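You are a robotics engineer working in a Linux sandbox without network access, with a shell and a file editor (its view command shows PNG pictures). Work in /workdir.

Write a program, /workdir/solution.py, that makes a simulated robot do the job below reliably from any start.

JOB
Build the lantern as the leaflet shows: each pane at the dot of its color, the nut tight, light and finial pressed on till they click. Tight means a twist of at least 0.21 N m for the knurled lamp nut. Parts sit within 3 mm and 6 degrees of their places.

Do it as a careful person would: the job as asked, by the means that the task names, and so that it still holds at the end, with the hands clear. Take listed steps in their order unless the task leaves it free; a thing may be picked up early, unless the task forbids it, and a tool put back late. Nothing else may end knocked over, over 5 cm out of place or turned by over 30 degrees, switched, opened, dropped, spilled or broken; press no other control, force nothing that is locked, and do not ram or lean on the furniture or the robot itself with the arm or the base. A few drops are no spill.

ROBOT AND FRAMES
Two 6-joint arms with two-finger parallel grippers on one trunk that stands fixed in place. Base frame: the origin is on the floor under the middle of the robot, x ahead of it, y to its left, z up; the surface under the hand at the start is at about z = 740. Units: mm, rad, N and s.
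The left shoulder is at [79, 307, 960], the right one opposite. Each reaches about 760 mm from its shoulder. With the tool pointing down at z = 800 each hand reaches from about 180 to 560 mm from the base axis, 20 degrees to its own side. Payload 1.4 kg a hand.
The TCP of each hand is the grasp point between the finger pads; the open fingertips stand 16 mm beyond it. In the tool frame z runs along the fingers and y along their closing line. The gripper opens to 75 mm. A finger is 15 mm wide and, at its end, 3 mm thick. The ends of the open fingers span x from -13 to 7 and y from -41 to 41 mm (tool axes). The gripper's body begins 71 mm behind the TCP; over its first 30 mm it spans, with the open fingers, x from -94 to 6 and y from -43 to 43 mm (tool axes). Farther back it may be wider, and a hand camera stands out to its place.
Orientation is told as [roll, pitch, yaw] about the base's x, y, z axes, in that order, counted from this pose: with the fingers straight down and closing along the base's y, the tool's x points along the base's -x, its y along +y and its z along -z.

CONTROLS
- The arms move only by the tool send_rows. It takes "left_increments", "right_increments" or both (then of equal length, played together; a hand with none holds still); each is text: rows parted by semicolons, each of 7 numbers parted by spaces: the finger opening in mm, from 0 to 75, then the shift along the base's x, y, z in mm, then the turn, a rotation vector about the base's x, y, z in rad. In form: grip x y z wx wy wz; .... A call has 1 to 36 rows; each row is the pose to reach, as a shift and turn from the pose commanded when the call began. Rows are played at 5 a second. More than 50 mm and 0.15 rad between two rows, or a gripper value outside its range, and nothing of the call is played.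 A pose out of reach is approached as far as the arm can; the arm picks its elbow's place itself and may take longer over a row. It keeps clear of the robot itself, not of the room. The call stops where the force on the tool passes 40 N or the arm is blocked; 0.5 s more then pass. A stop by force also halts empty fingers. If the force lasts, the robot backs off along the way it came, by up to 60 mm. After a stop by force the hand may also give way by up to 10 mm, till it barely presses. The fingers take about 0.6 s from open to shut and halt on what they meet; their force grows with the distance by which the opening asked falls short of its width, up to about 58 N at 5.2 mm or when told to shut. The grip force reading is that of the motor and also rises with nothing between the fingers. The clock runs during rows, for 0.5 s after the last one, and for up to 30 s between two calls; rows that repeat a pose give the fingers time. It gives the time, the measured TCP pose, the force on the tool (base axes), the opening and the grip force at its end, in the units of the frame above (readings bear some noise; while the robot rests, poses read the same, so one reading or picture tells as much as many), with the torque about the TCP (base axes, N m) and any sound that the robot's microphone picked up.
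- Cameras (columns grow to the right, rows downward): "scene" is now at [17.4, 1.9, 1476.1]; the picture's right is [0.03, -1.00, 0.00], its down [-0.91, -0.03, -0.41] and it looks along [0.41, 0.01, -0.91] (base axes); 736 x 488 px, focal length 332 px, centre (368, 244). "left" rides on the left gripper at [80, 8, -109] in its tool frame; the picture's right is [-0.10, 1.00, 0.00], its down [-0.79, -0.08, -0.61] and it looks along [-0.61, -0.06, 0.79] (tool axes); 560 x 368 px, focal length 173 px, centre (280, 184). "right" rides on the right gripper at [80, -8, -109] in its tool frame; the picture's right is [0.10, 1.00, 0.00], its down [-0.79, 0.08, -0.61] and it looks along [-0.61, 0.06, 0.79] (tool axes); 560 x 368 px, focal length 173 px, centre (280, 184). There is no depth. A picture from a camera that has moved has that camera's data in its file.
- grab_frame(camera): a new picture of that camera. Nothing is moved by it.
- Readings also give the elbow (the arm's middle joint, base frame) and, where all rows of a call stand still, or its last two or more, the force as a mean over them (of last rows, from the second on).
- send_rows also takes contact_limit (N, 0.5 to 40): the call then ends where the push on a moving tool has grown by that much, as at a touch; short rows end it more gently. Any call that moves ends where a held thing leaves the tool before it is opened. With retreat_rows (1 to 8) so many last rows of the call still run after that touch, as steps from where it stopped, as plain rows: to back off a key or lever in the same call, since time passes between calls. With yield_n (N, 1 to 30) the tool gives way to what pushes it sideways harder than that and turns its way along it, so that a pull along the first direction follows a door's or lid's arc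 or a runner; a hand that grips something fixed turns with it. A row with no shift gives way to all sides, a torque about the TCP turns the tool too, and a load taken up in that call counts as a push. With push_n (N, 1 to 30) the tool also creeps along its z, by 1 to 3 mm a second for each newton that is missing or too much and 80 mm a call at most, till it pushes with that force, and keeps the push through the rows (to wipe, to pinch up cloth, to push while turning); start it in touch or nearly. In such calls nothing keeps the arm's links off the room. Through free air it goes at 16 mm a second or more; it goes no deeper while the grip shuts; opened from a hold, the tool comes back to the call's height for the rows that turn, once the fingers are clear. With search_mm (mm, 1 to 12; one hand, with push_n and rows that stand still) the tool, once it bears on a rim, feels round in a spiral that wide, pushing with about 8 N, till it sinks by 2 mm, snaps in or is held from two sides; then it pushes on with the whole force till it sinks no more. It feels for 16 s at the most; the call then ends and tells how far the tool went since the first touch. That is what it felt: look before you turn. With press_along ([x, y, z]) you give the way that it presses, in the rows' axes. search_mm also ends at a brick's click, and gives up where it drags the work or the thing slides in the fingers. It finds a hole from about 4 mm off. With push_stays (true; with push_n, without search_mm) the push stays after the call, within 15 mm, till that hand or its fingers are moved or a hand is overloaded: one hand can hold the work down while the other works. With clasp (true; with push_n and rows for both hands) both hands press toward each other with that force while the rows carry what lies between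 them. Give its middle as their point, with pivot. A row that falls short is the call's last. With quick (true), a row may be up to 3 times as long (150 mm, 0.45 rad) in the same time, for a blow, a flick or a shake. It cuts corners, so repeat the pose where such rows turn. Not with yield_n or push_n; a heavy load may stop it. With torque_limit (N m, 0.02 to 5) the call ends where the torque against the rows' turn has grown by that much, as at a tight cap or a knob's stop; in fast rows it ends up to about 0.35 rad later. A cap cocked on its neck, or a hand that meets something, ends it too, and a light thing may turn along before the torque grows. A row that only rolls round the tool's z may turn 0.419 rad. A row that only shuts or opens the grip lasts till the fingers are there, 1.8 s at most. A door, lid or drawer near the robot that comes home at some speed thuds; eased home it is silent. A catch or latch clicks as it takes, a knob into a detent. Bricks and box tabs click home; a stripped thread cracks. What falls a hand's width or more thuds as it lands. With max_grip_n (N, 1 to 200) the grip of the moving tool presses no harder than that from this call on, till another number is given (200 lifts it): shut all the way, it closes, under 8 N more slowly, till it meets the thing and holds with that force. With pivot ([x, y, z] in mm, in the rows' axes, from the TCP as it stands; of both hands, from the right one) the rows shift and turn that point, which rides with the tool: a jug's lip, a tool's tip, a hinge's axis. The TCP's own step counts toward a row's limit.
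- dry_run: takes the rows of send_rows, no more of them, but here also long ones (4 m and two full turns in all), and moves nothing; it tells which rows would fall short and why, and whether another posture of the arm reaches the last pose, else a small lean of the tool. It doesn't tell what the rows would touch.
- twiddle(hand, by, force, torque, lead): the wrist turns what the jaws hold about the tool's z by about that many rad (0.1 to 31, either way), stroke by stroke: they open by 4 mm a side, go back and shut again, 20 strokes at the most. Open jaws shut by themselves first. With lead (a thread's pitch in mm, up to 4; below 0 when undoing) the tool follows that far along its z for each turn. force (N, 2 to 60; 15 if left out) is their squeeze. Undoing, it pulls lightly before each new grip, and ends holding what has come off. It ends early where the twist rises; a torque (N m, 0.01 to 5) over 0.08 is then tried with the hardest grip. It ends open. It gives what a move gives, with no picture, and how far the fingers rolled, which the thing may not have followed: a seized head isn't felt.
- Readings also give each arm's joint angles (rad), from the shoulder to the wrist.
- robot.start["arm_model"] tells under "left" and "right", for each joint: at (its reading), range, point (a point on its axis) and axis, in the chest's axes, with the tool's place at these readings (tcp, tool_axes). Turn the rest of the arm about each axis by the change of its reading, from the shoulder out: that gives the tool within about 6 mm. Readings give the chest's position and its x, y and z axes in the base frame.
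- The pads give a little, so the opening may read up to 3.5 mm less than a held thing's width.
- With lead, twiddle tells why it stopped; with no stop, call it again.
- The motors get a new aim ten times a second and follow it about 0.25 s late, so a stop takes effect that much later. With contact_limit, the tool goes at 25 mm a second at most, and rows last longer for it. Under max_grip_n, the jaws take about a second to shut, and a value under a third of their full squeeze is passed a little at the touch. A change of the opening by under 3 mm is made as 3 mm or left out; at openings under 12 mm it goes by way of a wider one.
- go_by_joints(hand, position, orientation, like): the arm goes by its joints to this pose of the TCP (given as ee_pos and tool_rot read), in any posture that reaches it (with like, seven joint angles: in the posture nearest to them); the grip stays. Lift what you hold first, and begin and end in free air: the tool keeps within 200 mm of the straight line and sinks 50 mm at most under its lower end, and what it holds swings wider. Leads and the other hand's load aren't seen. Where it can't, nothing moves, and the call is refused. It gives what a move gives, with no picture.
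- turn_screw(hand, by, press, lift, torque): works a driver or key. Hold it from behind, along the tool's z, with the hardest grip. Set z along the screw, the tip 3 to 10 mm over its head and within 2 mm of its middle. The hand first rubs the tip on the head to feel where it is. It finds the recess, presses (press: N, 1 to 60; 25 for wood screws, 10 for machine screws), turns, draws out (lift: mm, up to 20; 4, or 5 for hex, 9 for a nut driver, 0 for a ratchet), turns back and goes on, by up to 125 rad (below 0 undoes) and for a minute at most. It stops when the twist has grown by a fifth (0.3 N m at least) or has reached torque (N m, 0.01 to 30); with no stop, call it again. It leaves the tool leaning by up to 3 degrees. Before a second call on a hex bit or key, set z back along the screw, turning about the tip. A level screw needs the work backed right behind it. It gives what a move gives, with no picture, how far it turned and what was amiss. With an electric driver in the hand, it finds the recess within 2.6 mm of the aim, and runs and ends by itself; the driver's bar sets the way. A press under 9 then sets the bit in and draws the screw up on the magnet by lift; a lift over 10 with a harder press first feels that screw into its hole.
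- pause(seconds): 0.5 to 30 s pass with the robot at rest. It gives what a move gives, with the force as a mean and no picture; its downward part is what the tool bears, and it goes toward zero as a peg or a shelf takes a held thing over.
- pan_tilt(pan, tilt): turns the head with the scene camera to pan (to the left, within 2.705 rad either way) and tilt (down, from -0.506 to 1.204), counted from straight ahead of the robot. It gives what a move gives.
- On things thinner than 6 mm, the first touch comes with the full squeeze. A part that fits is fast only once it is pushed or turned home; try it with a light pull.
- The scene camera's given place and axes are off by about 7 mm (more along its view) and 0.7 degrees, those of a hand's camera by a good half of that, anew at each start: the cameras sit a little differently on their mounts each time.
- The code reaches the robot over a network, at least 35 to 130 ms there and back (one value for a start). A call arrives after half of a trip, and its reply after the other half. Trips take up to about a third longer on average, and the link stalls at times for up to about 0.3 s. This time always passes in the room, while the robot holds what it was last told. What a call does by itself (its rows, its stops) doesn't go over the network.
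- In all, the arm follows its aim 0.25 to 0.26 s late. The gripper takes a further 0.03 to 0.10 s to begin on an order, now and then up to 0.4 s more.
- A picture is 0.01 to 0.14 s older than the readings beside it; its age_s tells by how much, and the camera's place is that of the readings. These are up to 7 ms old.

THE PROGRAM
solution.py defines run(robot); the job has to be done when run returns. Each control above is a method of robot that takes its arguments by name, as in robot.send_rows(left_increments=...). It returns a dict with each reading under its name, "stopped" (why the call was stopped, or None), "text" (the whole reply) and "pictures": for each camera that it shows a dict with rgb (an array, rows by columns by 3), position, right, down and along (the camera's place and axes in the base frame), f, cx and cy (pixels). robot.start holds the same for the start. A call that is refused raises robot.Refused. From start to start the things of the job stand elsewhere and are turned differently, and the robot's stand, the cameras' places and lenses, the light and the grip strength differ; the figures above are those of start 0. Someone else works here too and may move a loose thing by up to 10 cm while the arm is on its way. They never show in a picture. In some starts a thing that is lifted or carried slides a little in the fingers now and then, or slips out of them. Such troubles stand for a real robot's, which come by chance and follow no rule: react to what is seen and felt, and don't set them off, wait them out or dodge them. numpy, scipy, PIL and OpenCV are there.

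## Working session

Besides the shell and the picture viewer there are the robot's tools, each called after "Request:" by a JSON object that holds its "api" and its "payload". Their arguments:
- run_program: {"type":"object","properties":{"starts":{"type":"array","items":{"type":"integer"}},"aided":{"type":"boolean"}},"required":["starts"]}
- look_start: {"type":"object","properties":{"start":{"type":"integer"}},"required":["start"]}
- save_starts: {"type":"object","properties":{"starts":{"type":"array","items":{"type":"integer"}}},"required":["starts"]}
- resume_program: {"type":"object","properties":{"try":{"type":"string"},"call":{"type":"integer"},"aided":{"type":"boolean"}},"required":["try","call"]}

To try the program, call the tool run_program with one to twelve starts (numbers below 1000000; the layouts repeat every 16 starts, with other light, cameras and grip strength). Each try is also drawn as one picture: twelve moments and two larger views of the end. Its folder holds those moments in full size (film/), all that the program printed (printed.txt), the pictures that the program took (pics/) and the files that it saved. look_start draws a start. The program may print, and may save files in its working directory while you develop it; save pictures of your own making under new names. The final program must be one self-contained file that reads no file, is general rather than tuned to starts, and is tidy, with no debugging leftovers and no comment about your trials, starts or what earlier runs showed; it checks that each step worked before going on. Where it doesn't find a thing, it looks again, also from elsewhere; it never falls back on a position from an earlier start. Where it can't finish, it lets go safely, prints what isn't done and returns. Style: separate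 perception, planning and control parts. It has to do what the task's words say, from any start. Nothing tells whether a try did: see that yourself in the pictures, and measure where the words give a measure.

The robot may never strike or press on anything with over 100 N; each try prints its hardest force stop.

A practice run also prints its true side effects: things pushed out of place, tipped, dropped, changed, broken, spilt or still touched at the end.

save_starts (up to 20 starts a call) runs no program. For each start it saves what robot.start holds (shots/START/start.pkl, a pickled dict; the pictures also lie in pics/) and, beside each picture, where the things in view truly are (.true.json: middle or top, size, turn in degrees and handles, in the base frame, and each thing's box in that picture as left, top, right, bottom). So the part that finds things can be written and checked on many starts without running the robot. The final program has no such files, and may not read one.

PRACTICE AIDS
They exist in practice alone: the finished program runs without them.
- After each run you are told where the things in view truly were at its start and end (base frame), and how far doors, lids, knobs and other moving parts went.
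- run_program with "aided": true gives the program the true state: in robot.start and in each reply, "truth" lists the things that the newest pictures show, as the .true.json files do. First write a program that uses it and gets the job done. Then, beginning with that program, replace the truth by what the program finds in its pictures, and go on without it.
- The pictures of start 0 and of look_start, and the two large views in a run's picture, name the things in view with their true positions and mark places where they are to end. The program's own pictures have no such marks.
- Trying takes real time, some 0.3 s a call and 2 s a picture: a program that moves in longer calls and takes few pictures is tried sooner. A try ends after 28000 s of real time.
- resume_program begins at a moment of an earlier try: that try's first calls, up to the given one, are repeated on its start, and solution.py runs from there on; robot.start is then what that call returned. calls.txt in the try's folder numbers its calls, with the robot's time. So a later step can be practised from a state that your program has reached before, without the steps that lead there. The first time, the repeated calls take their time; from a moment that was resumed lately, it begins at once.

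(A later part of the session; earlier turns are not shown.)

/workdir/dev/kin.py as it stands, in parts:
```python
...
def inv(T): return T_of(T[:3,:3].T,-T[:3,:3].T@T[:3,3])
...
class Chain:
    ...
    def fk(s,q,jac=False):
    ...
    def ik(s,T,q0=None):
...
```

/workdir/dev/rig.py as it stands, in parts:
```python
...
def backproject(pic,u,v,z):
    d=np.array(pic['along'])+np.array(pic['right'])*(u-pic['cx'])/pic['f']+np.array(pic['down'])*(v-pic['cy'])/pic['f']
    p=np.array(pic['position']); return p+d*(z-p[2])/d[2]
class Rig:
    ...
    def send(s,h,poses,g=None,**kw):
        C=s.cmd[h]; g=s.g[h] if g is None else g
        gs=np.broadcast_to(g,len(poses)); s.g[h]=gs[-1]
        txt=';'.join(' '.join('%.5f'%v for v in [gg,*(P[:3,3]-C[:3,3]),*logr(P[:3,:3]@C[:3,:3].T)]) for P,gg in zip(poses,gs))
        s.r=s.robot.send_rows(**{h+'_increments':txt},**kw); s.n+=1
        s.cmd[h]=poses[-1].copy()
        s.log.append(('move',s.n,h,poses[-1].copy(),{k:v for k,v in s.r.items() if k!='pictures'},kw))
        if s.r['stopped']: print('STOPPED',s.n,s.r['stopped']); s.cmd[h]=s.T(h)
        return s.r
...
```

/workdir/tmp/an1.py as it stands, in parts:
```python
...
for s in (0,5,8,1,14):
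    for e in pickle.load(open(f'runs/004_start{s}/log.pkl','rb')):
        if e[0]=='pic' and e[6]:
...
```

View /workdir/tmp/a.png

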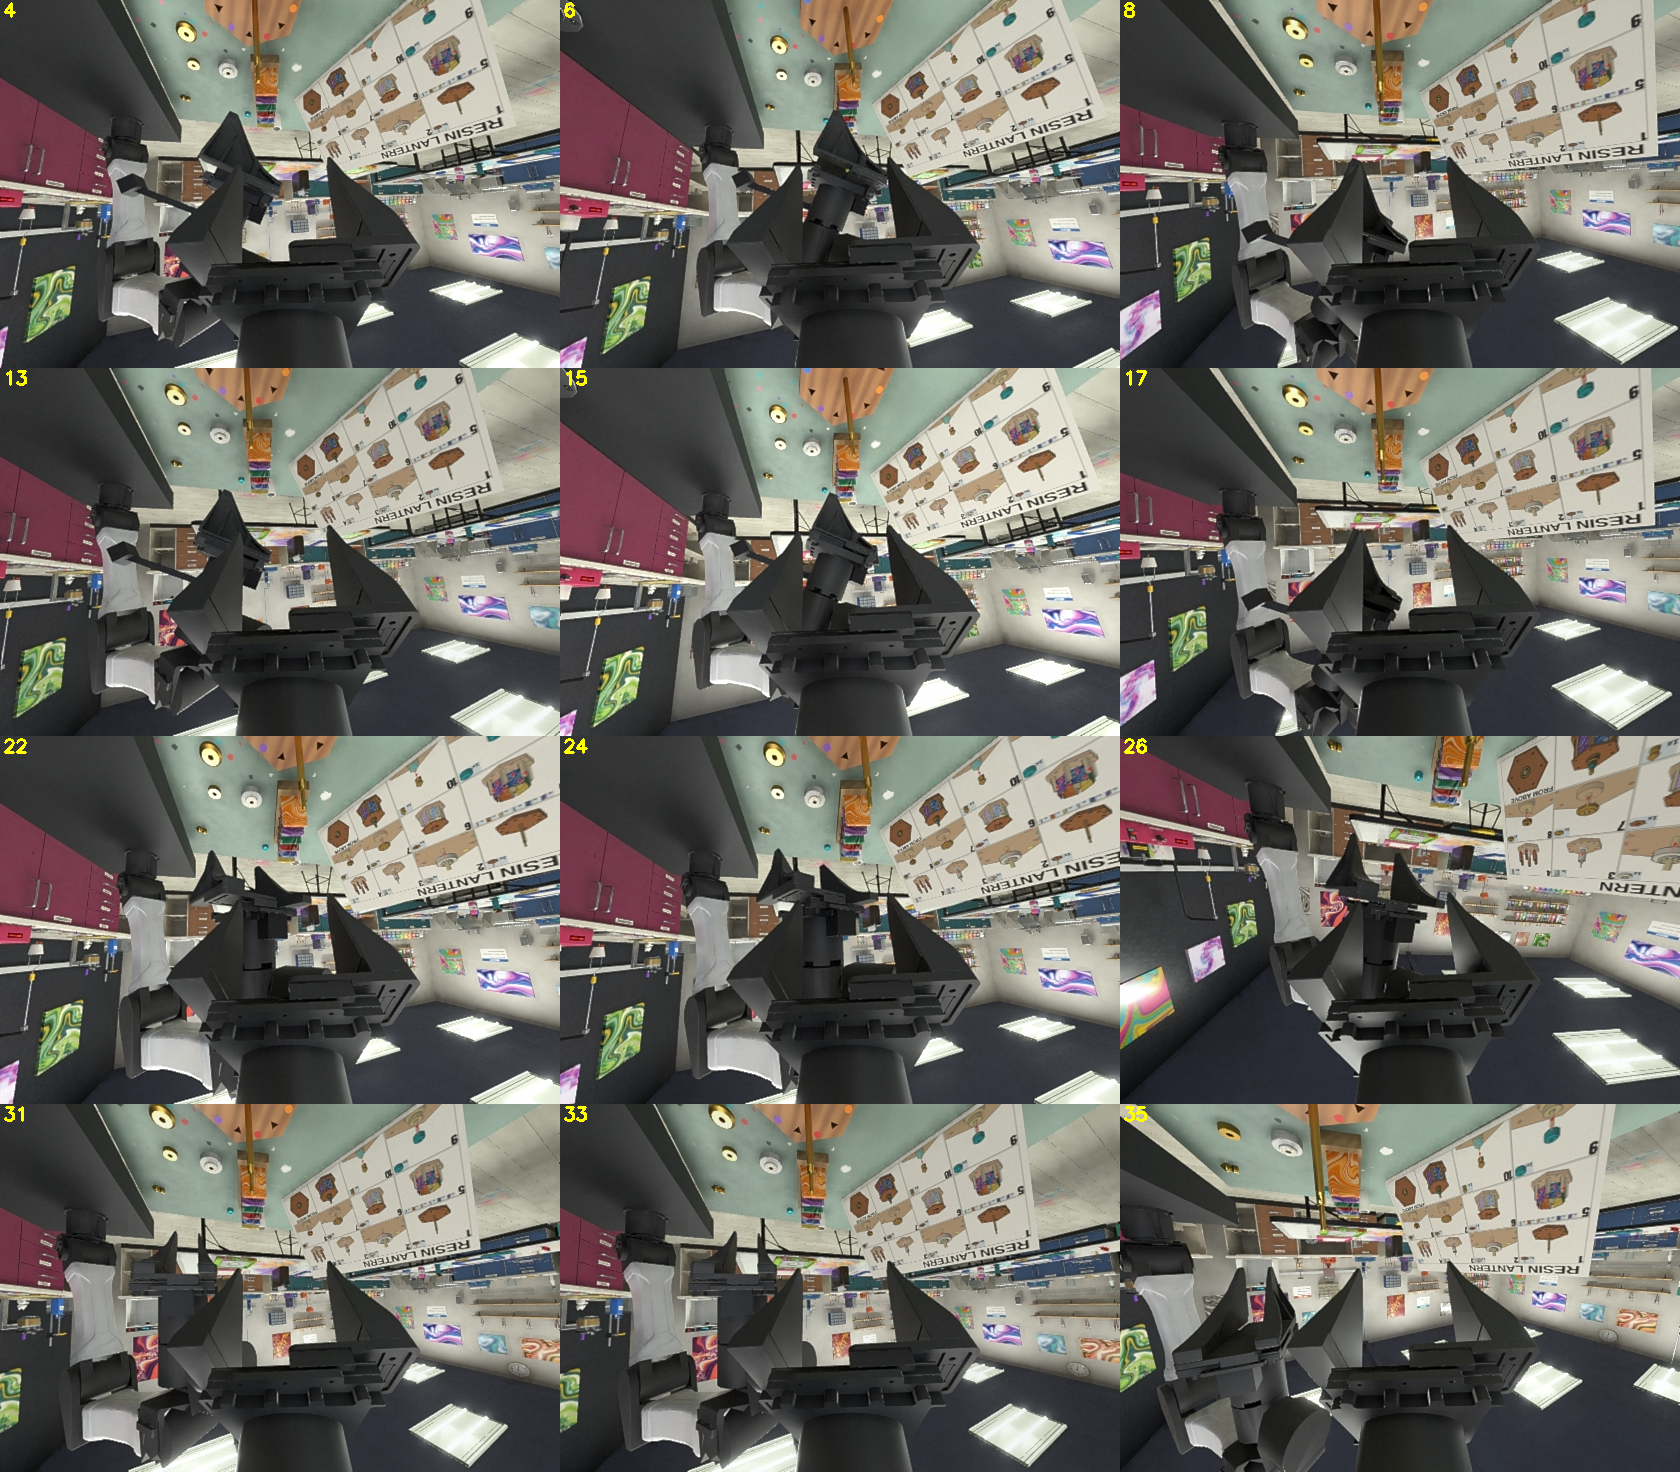

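View /workdir/tmp/b.png

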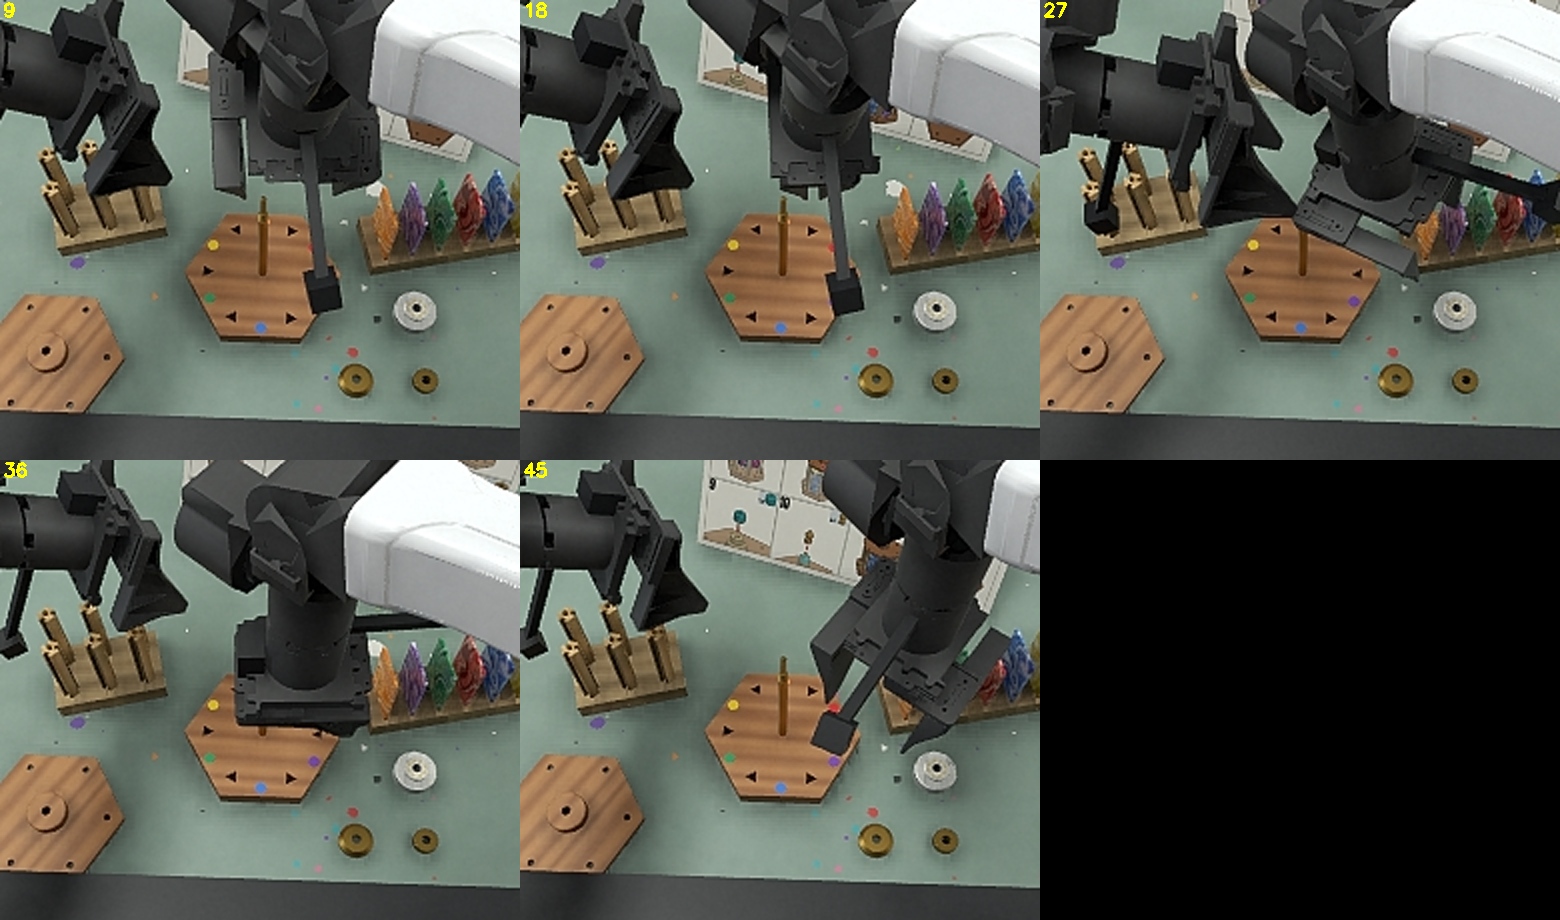

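```bash
cd /workdir; cat > dev/p1_geom.py <<'EOF'
import itertools
import math

import cv2
import numpy as np
from scipy.spatial import ConvexHull
from scipy.spatial.transform import Rotation

cv2.setNumThreads(1)


# =============================================================================
# Geometry. Poses are 4x4 matrices; lengths are mm, angles rad.
# =============================================================================

UP = np.array([0.0, 0.0, 1.0])
DEG = math.pi / 180


def rotation(vector):
    return cv2.Rodrigues(np.asarray(vector, float).reshape(3, 1))[0]


def rotation_vector(matrix):
    return Rotation.from_matrix(matrix[:3, :3]).as_rotvec()


def frame(position=(0, 0, 0), turn=(0, 0, 0)):
    """A pose from a position and either a rotation vector or a matrix."""
    turn = np.asarray(turn, float)
    pose = np.eye(4)
    pose[:3, :3] = turn if turn.ndim == 2 else rotation(turn)
    pose[:3, 3] = position
    return pose


def upright(position, yaw=0.0):
    return frame(position, (0, 0, yaw))


def inverse(pose):
    return frame(-pose[:3, :3].T @ pose[:3, 3], pose[:3, :3].T)


def apply(pose, points):
    return np.asarray(points, float) @ pose[:3, :3].T + pose[:3, 3]


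def shifted(pose, shift):
    return frame(pose[:3, 3] + shift, pose[:3, :3])


def nudged(pose, step):
    """The pose shifted and turned about its origin, both in the outer axes."""
    return frame(pose[:3, 3] + step[:3], rotation(step[3:6]) @ pose[:3, :3])


def turned_about(pose, point, turn):
    spin = rotation(turn)
    return frame(point - spin @ point, spin) @ pose


def difference(target, pose):
    """The step that nudges pose onto target."""
    return np.r_[target[:3, 3] - pose[:3, 3], rotation_vector(target[:3, :3] @ pose[:3, :3].T)]


def unit(vector):
    vector = np.asarray(vector, float)
    return vector / np.maximum(np.linalg.norm(vector, axis=-1, keepdims=True), 1e-9)


def length(vector):
    return float(np.linalg.norm(vector))


def heading(angle):
    return np.array([math.cos(angle), math.sin(angle), 0.0])


def azimuth(vector):
    return math.atan2(vector[1], vector[0])


def wrap(angle, period=2 * math.pi):
    return (angle + period / 2) % period - period / 2


def yaw_of(pose):
    return azimuth(pose[:3, 0])


def lean_of(pose):
    return math.acos(np.clip(pose[2, 2], -1, 1))


def regular_polygon(radius, sides, phase=0.0, centre=(0, 0)):
    angles = phase + np.arange(sides) * 2 * math.pi / sides
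    return np.c_[np.cos(angles), np.sin(angles)] * radius + centre[:2]


def at_height(outline, z):
    return np.c_[outline, np.full(len(outline), float(z))]


def nearest_rotation(matrix):
    u, _, vt = np.linalg.svd(matrix)
    return u @ vt


class Shape:
    """A rigid thing: convex solids that hide and collide, and edges that show in pictures."""

    FACES = 20

    def __init__(self):
        self.points = np.zeros((0, 3))
        self.tangents = np.zeros((0, 3))
        self.solids = np.zeros((0, self.FACES, 4))
        self.corners = np.zeros((0, 3))
        self.cones = []

    def line(self, a, b, spacing=3.0):
        a, b = np.asarray(a, float), np.asarray(b, float)
        count = max(1, round(length(b - a) / spacing) - 1)
        along = np.arange(1, count + 1)[:, None] / (count + 1)
        return self._edge(a + along * (b - a), np.tile(unit(b - a), (count, 1)))

    def loop(self, corners, spacing=3.0):
        for a, b in zip(corners, np.roll(corners, -1, axis=0)):
            self.line(a, b, spacing)
        return self

    def circle(self, centre, radius, spacing=3.0):
        ring = at_height(regular_polygon(1.0, max(12, round(2 * math.pi * radius / spacing))), 0)
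        return self._edge(ring * radius + centre, np.cross(UP, ring))

    def solid(self, corners):
        planes = np.unique(ConvexHull(corners).equations.round(5), axis=0)
        padded = np.tile([0.0, 0.0, 0.0, -1e6], (self.FACES, 1))
        padded[:len(planes)] = planes
        self.solids = np.concatenate([self.solids, padded[None]])
        self.corners = np.vstack([self.corners, corners])
        return self

    def prism(self, outline, low, high, spacing=None):
        """An upright convex prism; its edges are used only if they are given a spacing."""
        bottom, top = at_height(outline, low), at_height(outline, high)
        if spacing:
            self.loop(bottom, spacing).loop(top, spacing)
            for a, b in zip(bottom, top):
                self.line(a, b, spacing)
        return self.solid(np.vstack([bottom, top]))

    def lathe(self, profile, spacing=3.0, centre=(0, 0), rims=True):
        """A body of revolution about z, from (radius, height) pairs going upward."""
        for (r0, z0), (r1, z1) in zip(profile, profile[1:]):
            if z1 > z0:
                self.cones.append((np.array([*centre, 0.0]), r0, z0, r1, z1, spacing))
                self.solid(np.vstack([at_height(regular_polygon(r, 16, centre=centre), z)
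                                      for r, z in ((r0, z0), (r1, z1))]))
        for radius, z in profile if rims else ():
            if radius > 2:
                self.circle((*centre, z), radius, spacing)
        return self

    def _edge(self, points, tangents):
        self.points = np.vstack([self.points, points])
        self.tangents = np.vstack([self.tangents, tangents])
        return self

    def edges_from(self, eye):
        """Points and tangents of the edges and contours seen from eye (own axes)."""
        points, tangents = [self.points], [self.tangents]
        for centre, r0, z0, r1, z1, spacing in self.cones:
            x, y, z = eye - centre
            cosine = (r0 + (r1 - r0) * (z - z0) / (z1 - z0)) / max(math.hypot(x, y), 1e-6)
            if abs(cosine) < 0.98:
                count = max(1, round(math.hypot(r1 - r0, z1 - z0) / spacing))
                along = (np.arange(count)[:, None] + 0.5) / count
                for side in (-1, 1):
                    out = heading(math.atan2(y, x) + side * math.acos(cosine))
                    a, b = centre + out * r0 + UP * z0, centre + out * r1 + UP * z1
                    points.append(a + along * (b - a))
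                    tangents.append(np.tile(unit(b - a), (count, 1)))
        points, tangents = np.vstack(points), np.vstack(tangents)
        seen = ~self.hides(points, eye, -0.1)
        return points[seen], tangents[seen]

    def hides(self, points, eye, margin):
        """Which points lie behind or inside the solids, grown by margin, as seen from eye."""
        if not len(self.solids) or not len(points):
            return np.zeros(len(points), bool)
        normals, offsets = self.solids[..., :3], self.solids[..., 3] - margin
        start = normals @ points.T + offsets[..., None]
        change = (normals @ eye + offsets)[..., None] - start
        change[np.abs(change) < 1e-9] = 1e-9
        crossing = -start / change
        enter = np.where(change < 0, crossing, 0.0).max(axis=1)
        leave = np.where(change > 0, crossing, 1.0).min(axis=1)
        return (np.maximum(enter, 0) < np.minimum(leave, 1)).any(axis=0)

    def clearance(self, points):
        """A lower bound of each point's distance from the solids."""
        return (self.solids[..., :3] @ points.T + self.solids[..., 3:]).max(axis=1).min(axis=0)
EOF
cat > dev/p3_vision.py <<'EOF'


# =============================================================================
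# Perception, part 1: pictures, and fitting shapes to their edges.
# =============================================================================

class View:
    """A picture, with its lens and the best known pose of its camera (right, down, along)."""

    OPPONENT = np.array([[0.3, 0.55, 0.15], [0.75, -0.75, 0.0], [0.3, 0.3, -0.6]], np.float32)
    BINS = 12

    def __init__(self, picture):
        self.rgb = np.asarray(picture["rgb"], np.float32)
        self.focal = float(picture["f"])
        self.centre = np.array([picture["cx"], picture["cy"]]) - 0.5
        axes = np.column_stack([picture["right"], picture["down"], picture["along"]])
        self.told = frame(picture["position"], nearest_rotation(axes))
        self.pose = self.told
        self.size = np.array(self.rgb.shape[1::-1])
        self.gain = 120.0 / max(np.percentile(self.rgb[::4, ::4, 1], 70), 20.0)
        self.image = cv2.GaussianBlur(self.rgb @ self.OPPONENT.T * np.float32(self.gain), (0, 0), 0.5)
        self.blockers = []
        self._strength = None

    def pixels(self, local):
        return local[..., :2] / np.maximum(local[..., 2:], 1.0) * self.focal + self.centre

    def project(self, points):
        return self.pixels(apply(inverse(self.pose), points))

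    def rays(self, pixels):
        slope = (np.asarray(pixels, float) - self.centre) / self.focal
        return np.concatenate([slope, np.ones_like(slope[..., :1])], axis=-1) @ self.pose[:3, :3].T

    def on_plane(self, pixels, z):
        rays = self.rays(pixels)
        return self.pose[:3, 3] + rays * (z - self.pose[2, 3]) / np.minimum(rays[..., 2:], -1e-3)

    def inside(self, pixels, border=3):
        return np.all((pixels > border) & (pixels < self.size - 1 - border), axis=-1)

    def sample(self, image, pixels):
        grid = np.asarray(pixels, np.float32).reshape(-1, pixels.shape[-2], 2)
        values = cv2.remap(image, grid, None, cv2.INTER_LINEAR, borderMode=cv2.BORDER_REPLICATE)
        return values.reshape(pixels.shape[:-1] + image.shape[2:])

    def blocked(self, local):
        """Which points (camera axes) are out of the picture or behind the robot's own hands."""
        hidden = ~self.inside(self.pixels(local)) | (local[:, 2] < 15)
        for shape, in_camera, margin in self.blockers:
            back = inverse(in_camera)
            hidden |= shape.hides(apply(back, local), back[:3, 3], margin)
        return hidden

    def edges(self, shape, in_camera, others=()):
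        """The shape's visible edge points and tangents; others are (shape, pose in camera)."""
        points, tangents = shape.edges_from(inverse(in_camera)[:3, 3])
        local = apply(in_camera, points)
        seen = ~self.blocked(local)
        for other, other_in_camera in others:
            back = inverse(other_in_camera)
            seen[seen] = ~other.hides(apply(back, local[seen]), back[:3, 3], 0.8)
        return points[seen], tangents[seen]

    def normals(self, local, tangents):
        along = tangents[..., :2] * local[..., 2:] - local[..., :2] * tangents[..., 2:]
        return unit(along[..., ::-1] * [-1, 1])

    def find_edges(self, pixels, normals, reach):
        """Offsets along the normals to the likeliest edges, and how clear each is (0 to 1)."""
        steps = np.arange(-math.ceil(reach * 2) - 2, math.ceil(reach * 2) + 3) * 0.5
        across = pixels[:, None] + normals[:, None] * steps[:, None]
        side = (normals[:, ::-1] * [0.7, -0.7])[:, None]
        profile = sum(self.sample(self.image, across + side * k) for k in (-1, 0, 1)) / 3
        slope = np.linalg.norm(profile[:, 2:] - profile[:, :-2], axis=2)
        before, here, after = slope[:, :-2], slope[:, 1:-1], slope[:, 2:]
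        offsets = steps[2:-2] + 0.25 * (before - after) / np.minimum(before + after - 2 * here, -1e-3)
        clarity = np.where((here >= before) & (here > after), here ** 2 / (here ** 2 + 10.0 ** 2), 0)
        best = np.argmax(clarity * here ** 0.25 * np.exp(-(steps[2:-2] / reach) ** 2), axis=1)
        rows = np.arange(len(pixels))
        return np.clip(offsets[rows, best], -reach - 1, reach + 1), clarity[rows, best]

    @property
    def strength(self):
        """For each edge direction, a map of how well an edge of that direction shows."""
        if self._strength is None:
            gx = cv2.Sobel(self.image, cv2.CV_32F, 1, 0, scale=1 / 8)
            gy = cv2.Sobel(self.image, cv2.CV_32F, 0, 1, scale=1 / 8)
            ones = np.ones(3, np.float32)
            xx, yy, xy = (gx * gx) @ ones, (gy * gy) @ ones, (gx * gy) @ ones
            scale = 1 / (xx + yy + 7.0 ** 2)
            cosine, sine = (xx - yy) * scale, 2 * xy * scale
            self._strength = np.stack([
                cv2.GaussianBlur(cosine * math.cos(a) + sine * math.sin(a), (0, 0), 0.8)
                for a in np.arange(self.BINS) * 2 * math.pi / self.BINS])
        return self._strength

    def match(self, points, tangents, in_camera):
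        """Mean edge strength under the given edge points, for each of many poses (n x 4 x 4)."""
        axes = in_camera[:, :3, :3].transpose(0, 2, 1)
        local = points @ axes + in_camera[:, None, :3, 3]
        normals = self.normals(local, tangents @ axes)
        bins = np.rint(np.arctan2(normals[..., 1], normals[..., 0]) * self.BINS / math.pi).astype(int)
        pixels = np.clip(np.rint(self.pixels(local)).astype(int), 0, self.size - 1)
        return self.strength[bins % self.BINS, pixels[..., 1], pixels[..., 0]].mean(axis=1)


class Fit:
    """The outcome of fit_edges: parameters, their covariance, and per sighting its support."""

    def __init__(self, values, covariance, support, counts):
        self.values, self.covariance = values, covariance
        self.support, self.counts = support, counts
        self.spread = np.sqrt(np.diag(covariance))


def fit_edges(sightings, poses, spread, start=None, reaches=(4, 2.5, 1.5, 1.2)):
    """Adjust parameters till the shapes' edges lie on edges in the pictures.

    sightings are (view, shape, others), where others are (shape, pose in the base frame) that
    may hide it; poses(values) gives each sighting's pose in its camera; spread is the prior
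    standard deviation of each parameter about zero.
    """
    spread = np.asarray(spread, float)
    values = np.zeros(len(spread)) if start is None else np.array(start, float)
    pixel_noise = 0.6
    for reach in reaches:
        found = []
        for (view, shape, others), in_camera in zip(sightings, poses(values)):
            back = inverse(view.pose)
            points, tangents = view.edges(shape, in_camera, [(s, back @ p) for s, p in others])
            local = apply(in_camera, points)
            pixels, normals = view.pixels(local), view.normals(local, tangents @ in_camera[:3, :3].T)
            offsets, clarity = view.find_edges(pixels, normals, reach) if len(points) else ([], [])
            found.append((view, points, normals, (pixels * normals).sum(axis=1) + offsets, clarity))

        def misses(trial):
            return np.concatenate([
                (view.pixels(apply(in_camera, points)) * normals).sum(axis=1) - lines
                for (view, points, normals, lines, _), in_camera in zip(found, poses(trial))])

        clarity = np.concatenate([entry[4] for entry in found])
        miss = misses(values)
        slopes = np.column_stack([(misses(values + step) - miss) / 1e-3 for step in np.diag(spread * 1e-3)])
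        scaled = values / spread
        for width in (0.5 * reach, 0.35 * reach, 0.3 * reach):
            weights = clarity / (1 + (miss / width) ** 2) ** 2 / pixel_noise ** 2
            information = slopes.T @ (slopes * weights[:, None]) + np.eye(len(spread))
            step = -np.linalg.solve(information, slopes.T @ (weights * miss) + scaled)
            scaled, miss = scaled + step, miss + slopes @ step
        values = scaled * spread
    counts = [len(entry[1]) for entry in found]
    hits = np.split(clarity * (np.abs(miss) < 0.7), np.cumsum(counts)[:-1])
    return Fit(values, np.linalg.inv(information) * np.outer(spread, spread),
               [float(h.mean()) if len(h) else 0.0 for h in hits], counts)
EOF
cat > tmp/cal1.py <<'EOF'
import sys,pickle,time; sys.path.insert(0,'dev')
exec(open('dev/p1_geom.py').read()); exec(open('dev/p3_vision.py').read())
np.set_printoptions(precision=3,suppress=True,linewidth=200)
def mkbase(R=92,t=20,rs=66,ts=7.5,rd=71,dd=6.5,rod=5,hs=138,r2=3):
    s=Shape(); s.prism(regular_polygon(R,6,30*DEG),-t,0,6)
    for k in range(6):
        a=(30+60*k)*DEG
        s.loop(at_height(regular_polygon(ts,3,a+math.pi,heading(a)*rs),0),3)
        s.circle(heading(60*k*DEG)*rd,dd)
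    s.lathe([(rod,0),(rod,hs),(r2,hs),(r2,192-t)],5,rims=False)
    return s
def draw(view,items,sc=2,box=None):
    im=cv2.resize(view.rgb[:,:,::-1].clip(0,255).astype(np.uint8),None,fx=sc,fy=sc,interpolation=cv2.INTER_CUBIC)
    for sh,T in items:
        P,_=view.edges(sh,T)
        for p in view.pixels(apply(T,P)): cv2.circle(im,tuple(int(round(v)) for v in (p+0.5)*sc-0.5),1,(255,0,255),-1)
    return im if box is None else im[box[1]*sc:box[3]*sc,box[0]*sc:box[2]*sc]
def gripmask():
    s=Shape(); s.solid(np.array([[x,y,z] for x in(-94,18) for y in(-68,68) for z in(-60,-110)],float))
    s.solid(np.array([[x,y,z] for x in(-74,-10) for y in(-34,34) for z in(-100,-200)],float))
    for sg in(-1,1): s.solid(np.array([[x,sg*y,18] for x in(-15,9) for y in(32,46)]+[[x,sg*y,-60] for x in(-70,20) for y in(32,68)],float))
    return s
MOUNT={'left':frame([80,8,-109],nearest_rotation(np.array([[-.1,1,0],[-.79,-.08,-.61],[-.61,-.06,.79]]).T)),'right':frame([80,-8,-109],nearest_rotation(np.array([[.1,1,0],[-.79,.08,-.61],[-.61,.06,.79]]).T))}
GM=gripmask()
def locate(view,base,B):
    T0=inverse(view.pose)@B
    P,Tg=view.edges(base,T0)
    g=np.arange(-9,9.1,0.5)*DEG
    H=np.array([frame(turn=(a,b,c))@T0 for a in g for b in g for c in(-.05,0,.05)])
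    sc=view.match(P[::2],Tg[::2],H); T1=H[sc.argmax()]
    f=fit_edges([(view,base,[])],lambda x:[nudged(T1,x)],[10,10,10,.1,.1,.1],reaches=(5,4,3,2,1.5,1.2))
    return nudged(T1,f.values),f
if __name__=='__main__':
    base=mkbase(); out={}
    for s,by in((5,10),(1,-40),(14,60),(8,None)):
        L=[e for e in pickle.load(open(f'runs/004_start{s}/log.pkl','rb')) if e[0]=='pic']
        if by is None:
            import rig; b=rig.backproject(pickle.load(open('shots/8/start.pkl','rb'))['pictures']['scene'],366,243,760); print(b); B=upright(b)
        else: B=upright([415,by,760])
        ims=[];res=[];t=time.time()
        for e in L:
            v=View(e[5]); v.blockers=[(GM,inverse(MOUNT[e[2]]),1)]
            T,f=locate(v,base,B); res.append((e[1],e[2],T,f.support[0],f.covariance))
            if len(ims)<6: ims.append(draw(v,[(base,T)],2,(100,0,460,220)))
        print(s,time.time()-t,np.round([r[3] for r in res],2))
        out[s]=res
        if s==5: cv2.imwrite('tmp/a.png',np.vstack([np.hstack(ims[i:i+2]) for i in(0,2,4)]))
    pickle.dump(out,open('tmp/cal1.pkl','wb'))
EOF
python3 tmp/cal1.py
```

```text
5 13.625309705734253 [0.67 0.74 0.67 0.73 0.72 0.74 0.7  0.74 0.72 0.67 0.73 0.71 0.7  0.76 0.71 0.75 0.75 0.77 0.74 0.72 0.68 0.63 0.62 0.64 0.72 0.71 0.68 0.78 0.74 0.72 0.71 0.72 0.64 0.64 0.69 0.66 0.73 0.7  0.72
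 0.75 0.75 0.67 0.67 0.67 0.72 0.74 0.71 0.75 0.74 0.73 0.75 0.74 0.71 0.71 0.73 0.74 0.72 0.67 0.73 0.73 0.74 0.73 0.7  0.69 0.63 0.65 0.7  0.66 0.79 0.75 0.69 0.66 0.65 0.67 0.69 0.72]
1 13.373436450958252 [0.43 0.71 0.72 0.37 0.41 0.65 0.61 0.69 0.26 0.68 0.68 0.68 0.72 0.59 0.7  0.66 0.64 0.66 0.41 0.27 0.37 0.71 0.71 0.72 0.7  0.68 0.54 0.28 0.18 0.15 0.66 0.45 0.75 0.7  0.66 0.7  0.7  0.77 0.63
 0.62 0.59 0.63 0.64 0.62 0.62 0.61 0.61 0.58 0.63 0.58 0.62 0.62 0.69 0.55 0.51 0.53 0.66 0.65 0.63 0.63 0.64 0.63 0.61 0.65 0.67 0.58 0.63 0.62 0.62 0.66 0.61 0.66 0.61 0.64 0.64 0.65]
14 13.827375650405884 [0.6  0.6  0.5  0.64 0.64 0.62 0.56 0.59 0.57 0.56 0.56 0.56 0.56 0.59 0.6  0.62 0.6  0.6  0.6  0.49 0.56 0.56 0.55 0.32 0.6  0.58 0.56 0.52 0.52 0.52 0.57 0.59 0.58 0.58 0.52 0.49 0.55 0.55 0.71
 0.7  0.76 0.7  0.66 0.73 0.71 0.69 0.72 0.73 0.76 0.77 0.7  0.73 0.66 0.79 0.77 0.79 0.76 0.77 0.75 0.69 0.72 0.71 0.7  0.73 0.69 0.7  0.7  0.72 0.72 0.76 0.72 0.75 0.72 0.71 0.76 0.7 ]
[405.602  58.282 760.   ]
8 12.291501760482788 [0.7  0.7  0.65 0.73 0.72 0.72 0.73 0.63 0.73 0.64 0.66 0.67 0.69 0.73 0.73 0.75 0.36 0.33 0.7  0.68 0.7  0.67 0.68 0.68 0.74 0.7  0.66 0.69 0.75 0.69 0.69 0.68 0.72 0.67 0.68 0.68 0.71 0.64 0.66
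 0.68 0.65 0.66 0.65 0.67 0.67 0.69 0.66 0.65 0.63 0.66 0.66 0.57 0.69 0.61 0.63 0.69 0.45 0.27 0.68 0.67 0.67 0.67 0.66 0.66 0.69 0.61 0.61 0.6  0.67 0.61 0.68 0.7  0.7  0.73 0.71 0.25]
```

View /workdir/tmp/a.png

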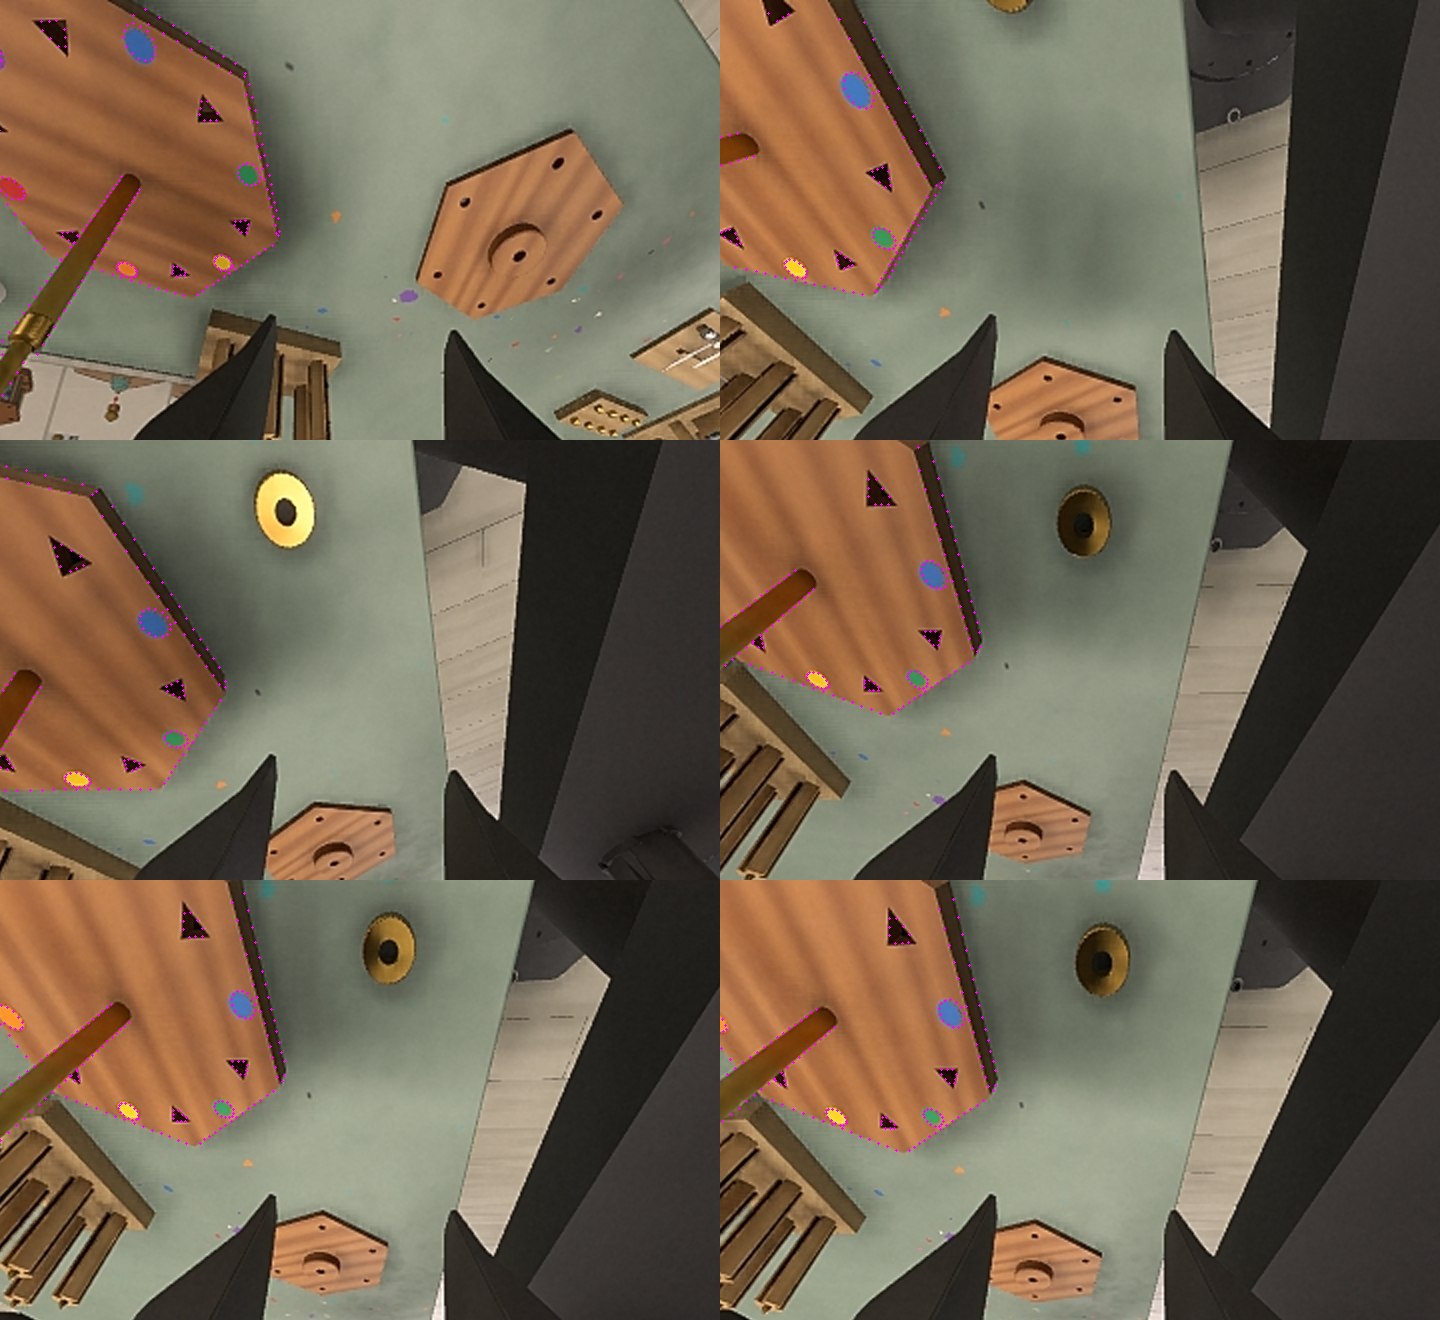

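```bash
cd /workdir; cat > dev/geo.py <<'EOF'
"""dev helpers: shape refinement and drawing"""
import sys,pickle,time,glob
np.set_printoptions(precision=3,suppress=True,linewidth=200)
def raw_edges(sh,eye):
    s=sh.solids; sh.solids=s[:0]
    try: return sh.edges_from(eye)
    finally: sh.solids=s
def refine_shape(make,par,free,obs,iters=5,reach=1.6,pose_sd=(5,5,5,.1,.1,.1),prior=2.0,verbose=True):
    """obs: list of [view, T_in_camera, others]; poses are refined in place"""
    par=dict(par)
    for it in range(iters):
        sh=make(**par); shp=[make(**{**par,k:par[k]+0.002}) for k in free]
        H=np.eye(len(free))/prior**2; g=np.zeros(len(free)); keep=[]; allr=[]
        for o in obs:
            v,T=o[:2]; eye=inverse(T)[:3,3]
            P,Tg=raw_edges(sh,eye); loc=apply(T,P)
            m=~sh.hides(P,eye,-0.1)&~v.blocked(loc)
            for s2,T2 in (o[2] if len(o)>2 else []):
                b=inverse(T2); m&=~s2.hides(apply(b,loc),b[:3,3],0.8)
            if m.sum()<8: keep.append(None); continue
            px=v.pixels(loc[m]); n=v.normals(loc[m],Tg[m]@T[:3,:3].T)
            off,cl=v.find_edges(px,n,reach); w=cl/(1+(off/(0.4*reach))**2)**2/0.4**2
            Jp=np.column_stack([((v.pixels(apply(nudged(T,d),P[m]))-px)*n).sum(1)/1e-4 for d in np.eye(6)*1e-4])
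            Js=[]
            for s2 in shp:
                Q=raw_edges(s2,eye)[0]
                Js.append(((v.pixels(apply(T,Q[m]))-px)*n).sum(1)/0.002 if len(Q)==len(P) else np.zeros(m.sum()))
            Js=np.column_stack(Js); Js[np.abs(Js)>50]=0
            A=np.linalg.inv(Jp.T@(Jp*w[:,None])+np.diag(1/np.array(pose_sd)**2)); Bm=Jp.T@(Js*w[:,None]); bp=Jp.T@(w*off)
            H+=Js.T@(Js*w[:,None])-Bm.T@A@Bm; g+=Js.T@(w*off)-Bm.T@A@bp; keep.append((A,Bm,bp)); allr.append(off[cl>0.5])
        d=np.linalg.solve(H,g)
        for k,x in zip(free,d): par[k]+=x
        for o,k in zip(obs,keep):
            if k: o[1]=nudged(o[1],k[0]@(k[2]-k[1]@d))
    if verbose:
        sd=np.sqrt(np.diag(np.linalg.inv(H)))
        print('mad %.3f'%np.median(np.abs(np.concatenate(allr))),' '.join('%s=%.2f(%.2f)'%(k,par[k],s) for k,s in zip(free,sd)))
    return par
def draw(view,items,sc=2,box=None,half=None,label=None):
    im=cv2.resize(view.rgb[:,:,::-1].clip(0,255).astype(np.uint8),None,fx=sc,fy=sc,interpolation=cv2.INTER_CUBIC)
    for i,(sh,T) in enumerate(items):
        P,_=view.edges(sh,T)
        for p in view.pixels(apply(T,P)): cv2.circle(im,tuple(int(round(v)) for v in (p+0.5)*sc-0.5),1,[(255,0,255),(255,255,0),(0,0,255)][i%3],-1)
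    if half:
        c=view.pixels(apply(items[0][1],items[0][0].corners.mean(0))) if box is None else np.array(box)
        c=np.clip(c,half,view.size-half).astype(int); h=np.broadcast_to(half,2); box=(c[0]-h[0],c[1]-h[1],c[0]+h[0],c[1]+h[1])
    im=im if box is None else im[box[1]*sc:box[3]*sc,box[0]*sc:box[2]*sc].copy()
    if label: cv2.putText(im,str(label),(3,14),0,0.5,(0,255,255),1)
    return im
def sheet(name,ims,cols):
    h=max(t.shape[0] for t in ims); w=max(t.shape[1] for t in ims); rows=-(-len(ims)//cols)
    W=np.zeros((h*rows,w*cols,3),np.uint8)
    for i,t in enumerate(ims): W[i//cols*h:i//cols*h+t.shape[0],i%cols*w:i%cols*w+t.shape[1]]=t
    cv2.imwrite('/workdir/tmp/'+name+'.png',W)
def pics(run): return {e[1]:e for e in pickle.load(open(glob.glob(f'/workdir/runs/{run}/log.pkl')[0],'rb')) if e[0]=='pic'}
EOF
cat > tmp/cal2.py <<'EOF'
exec(open('tmp/cal1.py').read().split("if __name__")[0]); exec(open('dev/geo.py').read())
out=pickle.load(open('tmp/cal1.pkl','rb')); new={}
par=dict(R=92,t=20,rs=66,ts=7.5,rd=71,dd=6.5,rod=5,hs=138,r2=3)
for s in out:
    L=pics(f'004_start{s}'); obs=[]; meta=[]
    for n,h,T,sup,_ in out[s]:
        if sup<0.55: continue
        v=View(L[n][5]); v.blockers=[(GM,inverse(MOUNT[h]),1)]; obs.append([v,T]); meta.append((n,h,L[n][4],v.told))
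    par=refine_shape(mkbase,par,['t','rs','ts','rd','dd','rod','r2'],obs)
    new[s]=[m+(o[1],) for m,o in zip(meta,obs)]
pickle.dump(new,open('tmp/cal2.pkl','wb'))
EOF
python3 tmp/cal2.py
cat > tmp/cal3.py <<'EOF'
exec(open('tmp/cal1.py').read().split("if __name__")[0]); exec(open('dev/geo.py').read())
import kin
from scipy.optimize import least_squares
D=pickle.load(open('tmp/cal2.pkl','rb'))
BY={5:10,1:-40,14:60,8:50}
for s in D:
    st=pickle.load(open(f'shots/{s}/start.pkl','rb'))
    for h in('left','right'):
        ch=kin.Chain(st,h); E=[e for e in D[s] if e[1]==h]
        M=[inverse(kin.pose(e[2],h))@e[3] for e in E]
        mount=frame(np.mean([m[:3,3] for m in M],0),nearest_rotation(np.mean([m[:3,:3] for m in M],0)))
        Q=[];TAU=[]
        for e in E:
            q,_=ch.ik(e[3]@inverse(mount),np.array(e[2][h+'_joint angles'])[[0,1,3,4,5,6]]); Q.append(q)
            T,J=ch.fk(q,True)
            # gravity torque proxy from point masses
            Tm=np.eye(4); ax=[];pt=[]
            for i in range(6):
                ax.append(Tm[:3,:3]@ch.ax[i]); pt.append(apply(Tm,ch.pt[i])); R=rotation(ch.ax[i]*(q[i]-ch.at[i])); Tm=Tm@frame(ch.pt[i]-R@ch.pt[i],R)
            ms=[(1,(pt[1]+pt[2])/2,1.4),(2,(pt[2]+pt[3])/2,1.0),(3,(pt[3]+pt[4])/2,0.45),(4,pt[5],0.4),(5,apply(T,[-40,0,-95]),0.7)]
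            TAU.append([sum(ax[i]@np.cross(p-pt[i],[0,0,-9.81e-3*m]) for l,p,m in ms if l>=i) for i in range(6)])
        Q=np.array(Q);TAU=np.array(TAU); B0=upright([415,BY[s],760])
        def res(x,use):
            r=[]
            for q,tau,e in zip(Q,TAU,E):
                C=ch.fk(q+x[:6]+use*x[19:25]*tau)@mount@frame(x[6:9],x[9:12]); B=nudged(B0,x[12:18])
                T=e[4].copy(); T[:3,3]*=1+x[18]
                d=difference(T,inverse(C)@B); r.append(np.r_[d[:3],d[3:]*200])
            return np.array(r)
        for use in(0,1):
            sd=np.r_[[.05]*6,[4]*3,[.01]*3,[1,1,1,.002,.002,.002],.02,[.05]*6]
            f=least_squares(lambda x:np.r_[res(x,use).ravel()/0.4,x/sd],np.zeros(25),loss='soft_l1',x_scale=sd)
            r=res(f.x,use); x=f.x
            print(s,h,len(E),'rms',np.sqrt((r**2).mean(0)).round(2),'off',(x[:6]/DEG).round(2),'cam',x[6:9].round(1),(x[9:12]/DEG).round(2),'B',x[12:15].round(1),(x[15:18]/DEG).round(2),'sc %.4f'%x[18],(x[20:25]/DEG).round(2) if use else '')
    print('mount',mount[:3,3],rotation_vector(mount))
EOF
python3 tmp/cal3.py
```

```text
mad 0.097 t=21.81(0.04) rs=65.82(0.01) ts=8.28(0.02) rd=69.56(0.01) dd=6.18(0.01) rod=4.72(0.01) r2=2.84(0.02)
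mad 0.131 t=21.89(0.03) rs=65.80(0.01) ts=8.02(0.02) rd=69.52(0.02) dd=6.16(0.01) rod=4.65(0.01) r2=2.76(0.02)
mad 0.145 t=21.89(0.04) rs=65.81(0.01) ts=8.13(0.02) rd=69.54(0.01) dd=6.17(0.01) rod=4.66(0.01) r2=2.79(0.02)
mad 0.117 t=21.99(0.03) rs=65.82(0.01) ts=8.12(0.02) rd=69.56(0.01) dd=6.18(0.01) rod=4.67(0.01) r2=2.79(0.02)
5 left 38 rms [0.77 0.68 0.83 0.42 0.62 0.42] off [ 0.36  0.44  0.48 -0.82  0.9  -2.57] cam [-0.5  7.  -6.5] [ 0.2  -0.06  0.08] B [-1.   1.1  0.9] [-0.21  0.53 -0.01] sc 0.0398 
5 left 38 rms [0.76 0.63 0.75 0.4  0.47 0.36] off [ 0.32  0.01  0.3  -0.81  0.9  -2.62] cam [-0.3  4.6 -4.3] [-0.04 -0.09  0.05] B [-2.3  2.5 -1.3] [-0.09  0.63 -0.01] sc 0.0344 [ 0.04  0.07  0.37  1.1  -0.48]
5 right 38 rms [0.85 0.71 0.8  0.42 0.59 0.46] off [ 0.09  0.2   0.76 -0.53  0.93  3.4 ] cam [-1.6  3.2 -4.9] [0.13 0.   0.21] B [-1.5  0.6  0.1] [ 0.2   0.55 -0.2 ] sc 0.0374 
5 right 38 rms [0.81 0.63 0.75 0.39 0.5  0.32] off [ 0.14 -0.5   0.65 -0.33  1.    3.28] cam [-1.6  0.8 -3.1] [-0.08  0.06  0.26] B [-2.9 -0.3 -0.4] [ 0.09  0.56 -0.05] sc 0.0321 [ 0.05  0.02  0.46  0.69 -0.39]
mount [  80.87    -7.905 -109.007] [-0.534 -0.485  1.414]
1 left 36 rms [0.92 0.67 0.77 0.39 0.56 0.4 ] off [ 0.4   0.34  0.55 -1.26  1.27 -0.2 ] cam [-1.3  3.2  1.3] [0.1  0.19 0.24] B [-0.2  0.6 -0.7] [-0.44  1.07 -0.03] sc 0.0383 
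1 left 36 rms [0.89 0.63 0.69 0.39 0.5  0.36] off [ 0.44 -0.19  0.68 -1.06  1.39 -0.2 ] cam [-1.5  1.4  2.7] [-0.04  0.2   0.26] B [-0.2  1.2 -1.3] [-0.3   1.05 -0.05] sc 0.0378 [ 0.04 -0.05  0.42  0.55  1.67]
1 right 26 rms [2.35 2.2  0.87 0.91 0.59 1.38] off [-0.11  0.64  0.27 -3.58 -0.26  1.16] cam [-0.2  1.7  4.7] [-0.23 -0.27 -0.14] B [10.4  2.6 -3. ] [ 0.18  1.04 -0.02] sc 0.0375 
1 right 26 rms [2.49 2.08 0.95 0.86 0.55 1.26] off [-0.   -0.53  0.94 -3.35 -0.15  1.25] cam [-0.4  0.4  6.2] [-0.41 -0.25 -0.1 ] B [ 7.9  1.  -2.2] [0.1  1.09 0.  ] sc 0.0319 [ 0.07 -0.06  0.32  0.85  1.66]
mount [  79.915   -7.842 -108.466] [-0.531 -0.483  1.416]
14 left 38 rms [0.77 0.5  0.64 0.31 0.53 0.43] off [ 0.38  0.33 -0.07 -0.5   1.44  0.7 ] cam [-0.8 -2.7  1. ] [0.22 0.25 0.19] B [0.8 0.7 1. ] [-0.06  0.63 -0.12] sc 0.0340 
14 left 38 rms [0.75 0.45 0.59 0.28 0.48 0.29] off [ 0.42  0.04 -0.43 -0.36  1.54  0.74] cam [-0.7 -4.3  2.3] [-0.01  0.25  0.18] B [0.5 1.3 0.4] [ 0.    0.62 -0.14] sc 0.0313 [0.03 0.05 0.35 0.61 2.07]
14 right 29 rms [0.84 0.69 0.5  0.33 0.68 0.29] off [-0.41  0.58  0.71  2.24 -0.23  0.79] cam [ 0.6  0.8 -3.2] [ 0.15 -0.11 -0.07] B [-10.8   0.4   0.2] [ 0.11  0.95 -0.74] sc 0.0335 
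14 right 29 rms [0.89 0.64 0.48 0.34 0.53 0.26] off [-0.4   0.39  0.47  2.34 -0.21  0.87] cam [ 0.6 -0.6 -1.5] [-0.1  -0.16 -0.11] B [-10.5   0.4  -0.2] [ 0.15  0.94 -0.8 ] sc 0.0326 [0.01 0.03 0.32 0.89 0.74]
mount [  80.346   -7.377 -108.644] [-0.535 -0.483  1.416]
8 left 35 rms [0.72 0.62 0.71 0.59 0.51 0.47] off [-0.04  0.34  1.01  2.8  -0.72 -0.82] cam [ 0.2  6.4 -1.4] [-0.07  0.02  0.04] B [-19.1   8.4   3.2] [-0.25  0.72 -0.02] sc 0.0289 
8 left 35 rms [0.65 0.62 0.62 0.49 0.42 0.42] off [ 0.07  0.12  0.64  2.68 -0.6  -0.7 ] cam [0.5 4.2 0.2] [-0.27 -0.03 -0.02] B [-19.3   8.3   0.4] [-0.26  0.81 -0.02] sc 0.0303 [0.03 0.08 0.43 0.93 0.82]
8 right 36 rms [0.8  0.68 0.86 0.38 0.57 0.38] off [-0.41  0.47  0.21  1.25  1.69 -2.76] cam [ 5.2  3.8 -9.3] [ 0.06  0.13 -0.2 ] B [-0.5  3.1  2.4] [ 0.21  0.4  -1.01] sc 0.0353 
8 right 36 rms [0.72 0.63 0.8  0.31 0.48 0.29] off [-0.44  0.37  0.03  1.21  1.79 -2.77] cam [ 5.2  1.7 -7.5] [-0.14  0.16 -0.17] B [-0.6  2.2 -0.2] [ 0.04  0.48 -1.04] sc 0.0323 [ 0.02  0.02  0.43  0.75 -0.24]
mount [  80.044   -7.52  -108.47 ] [-0.534 -0.484  1.416]
```

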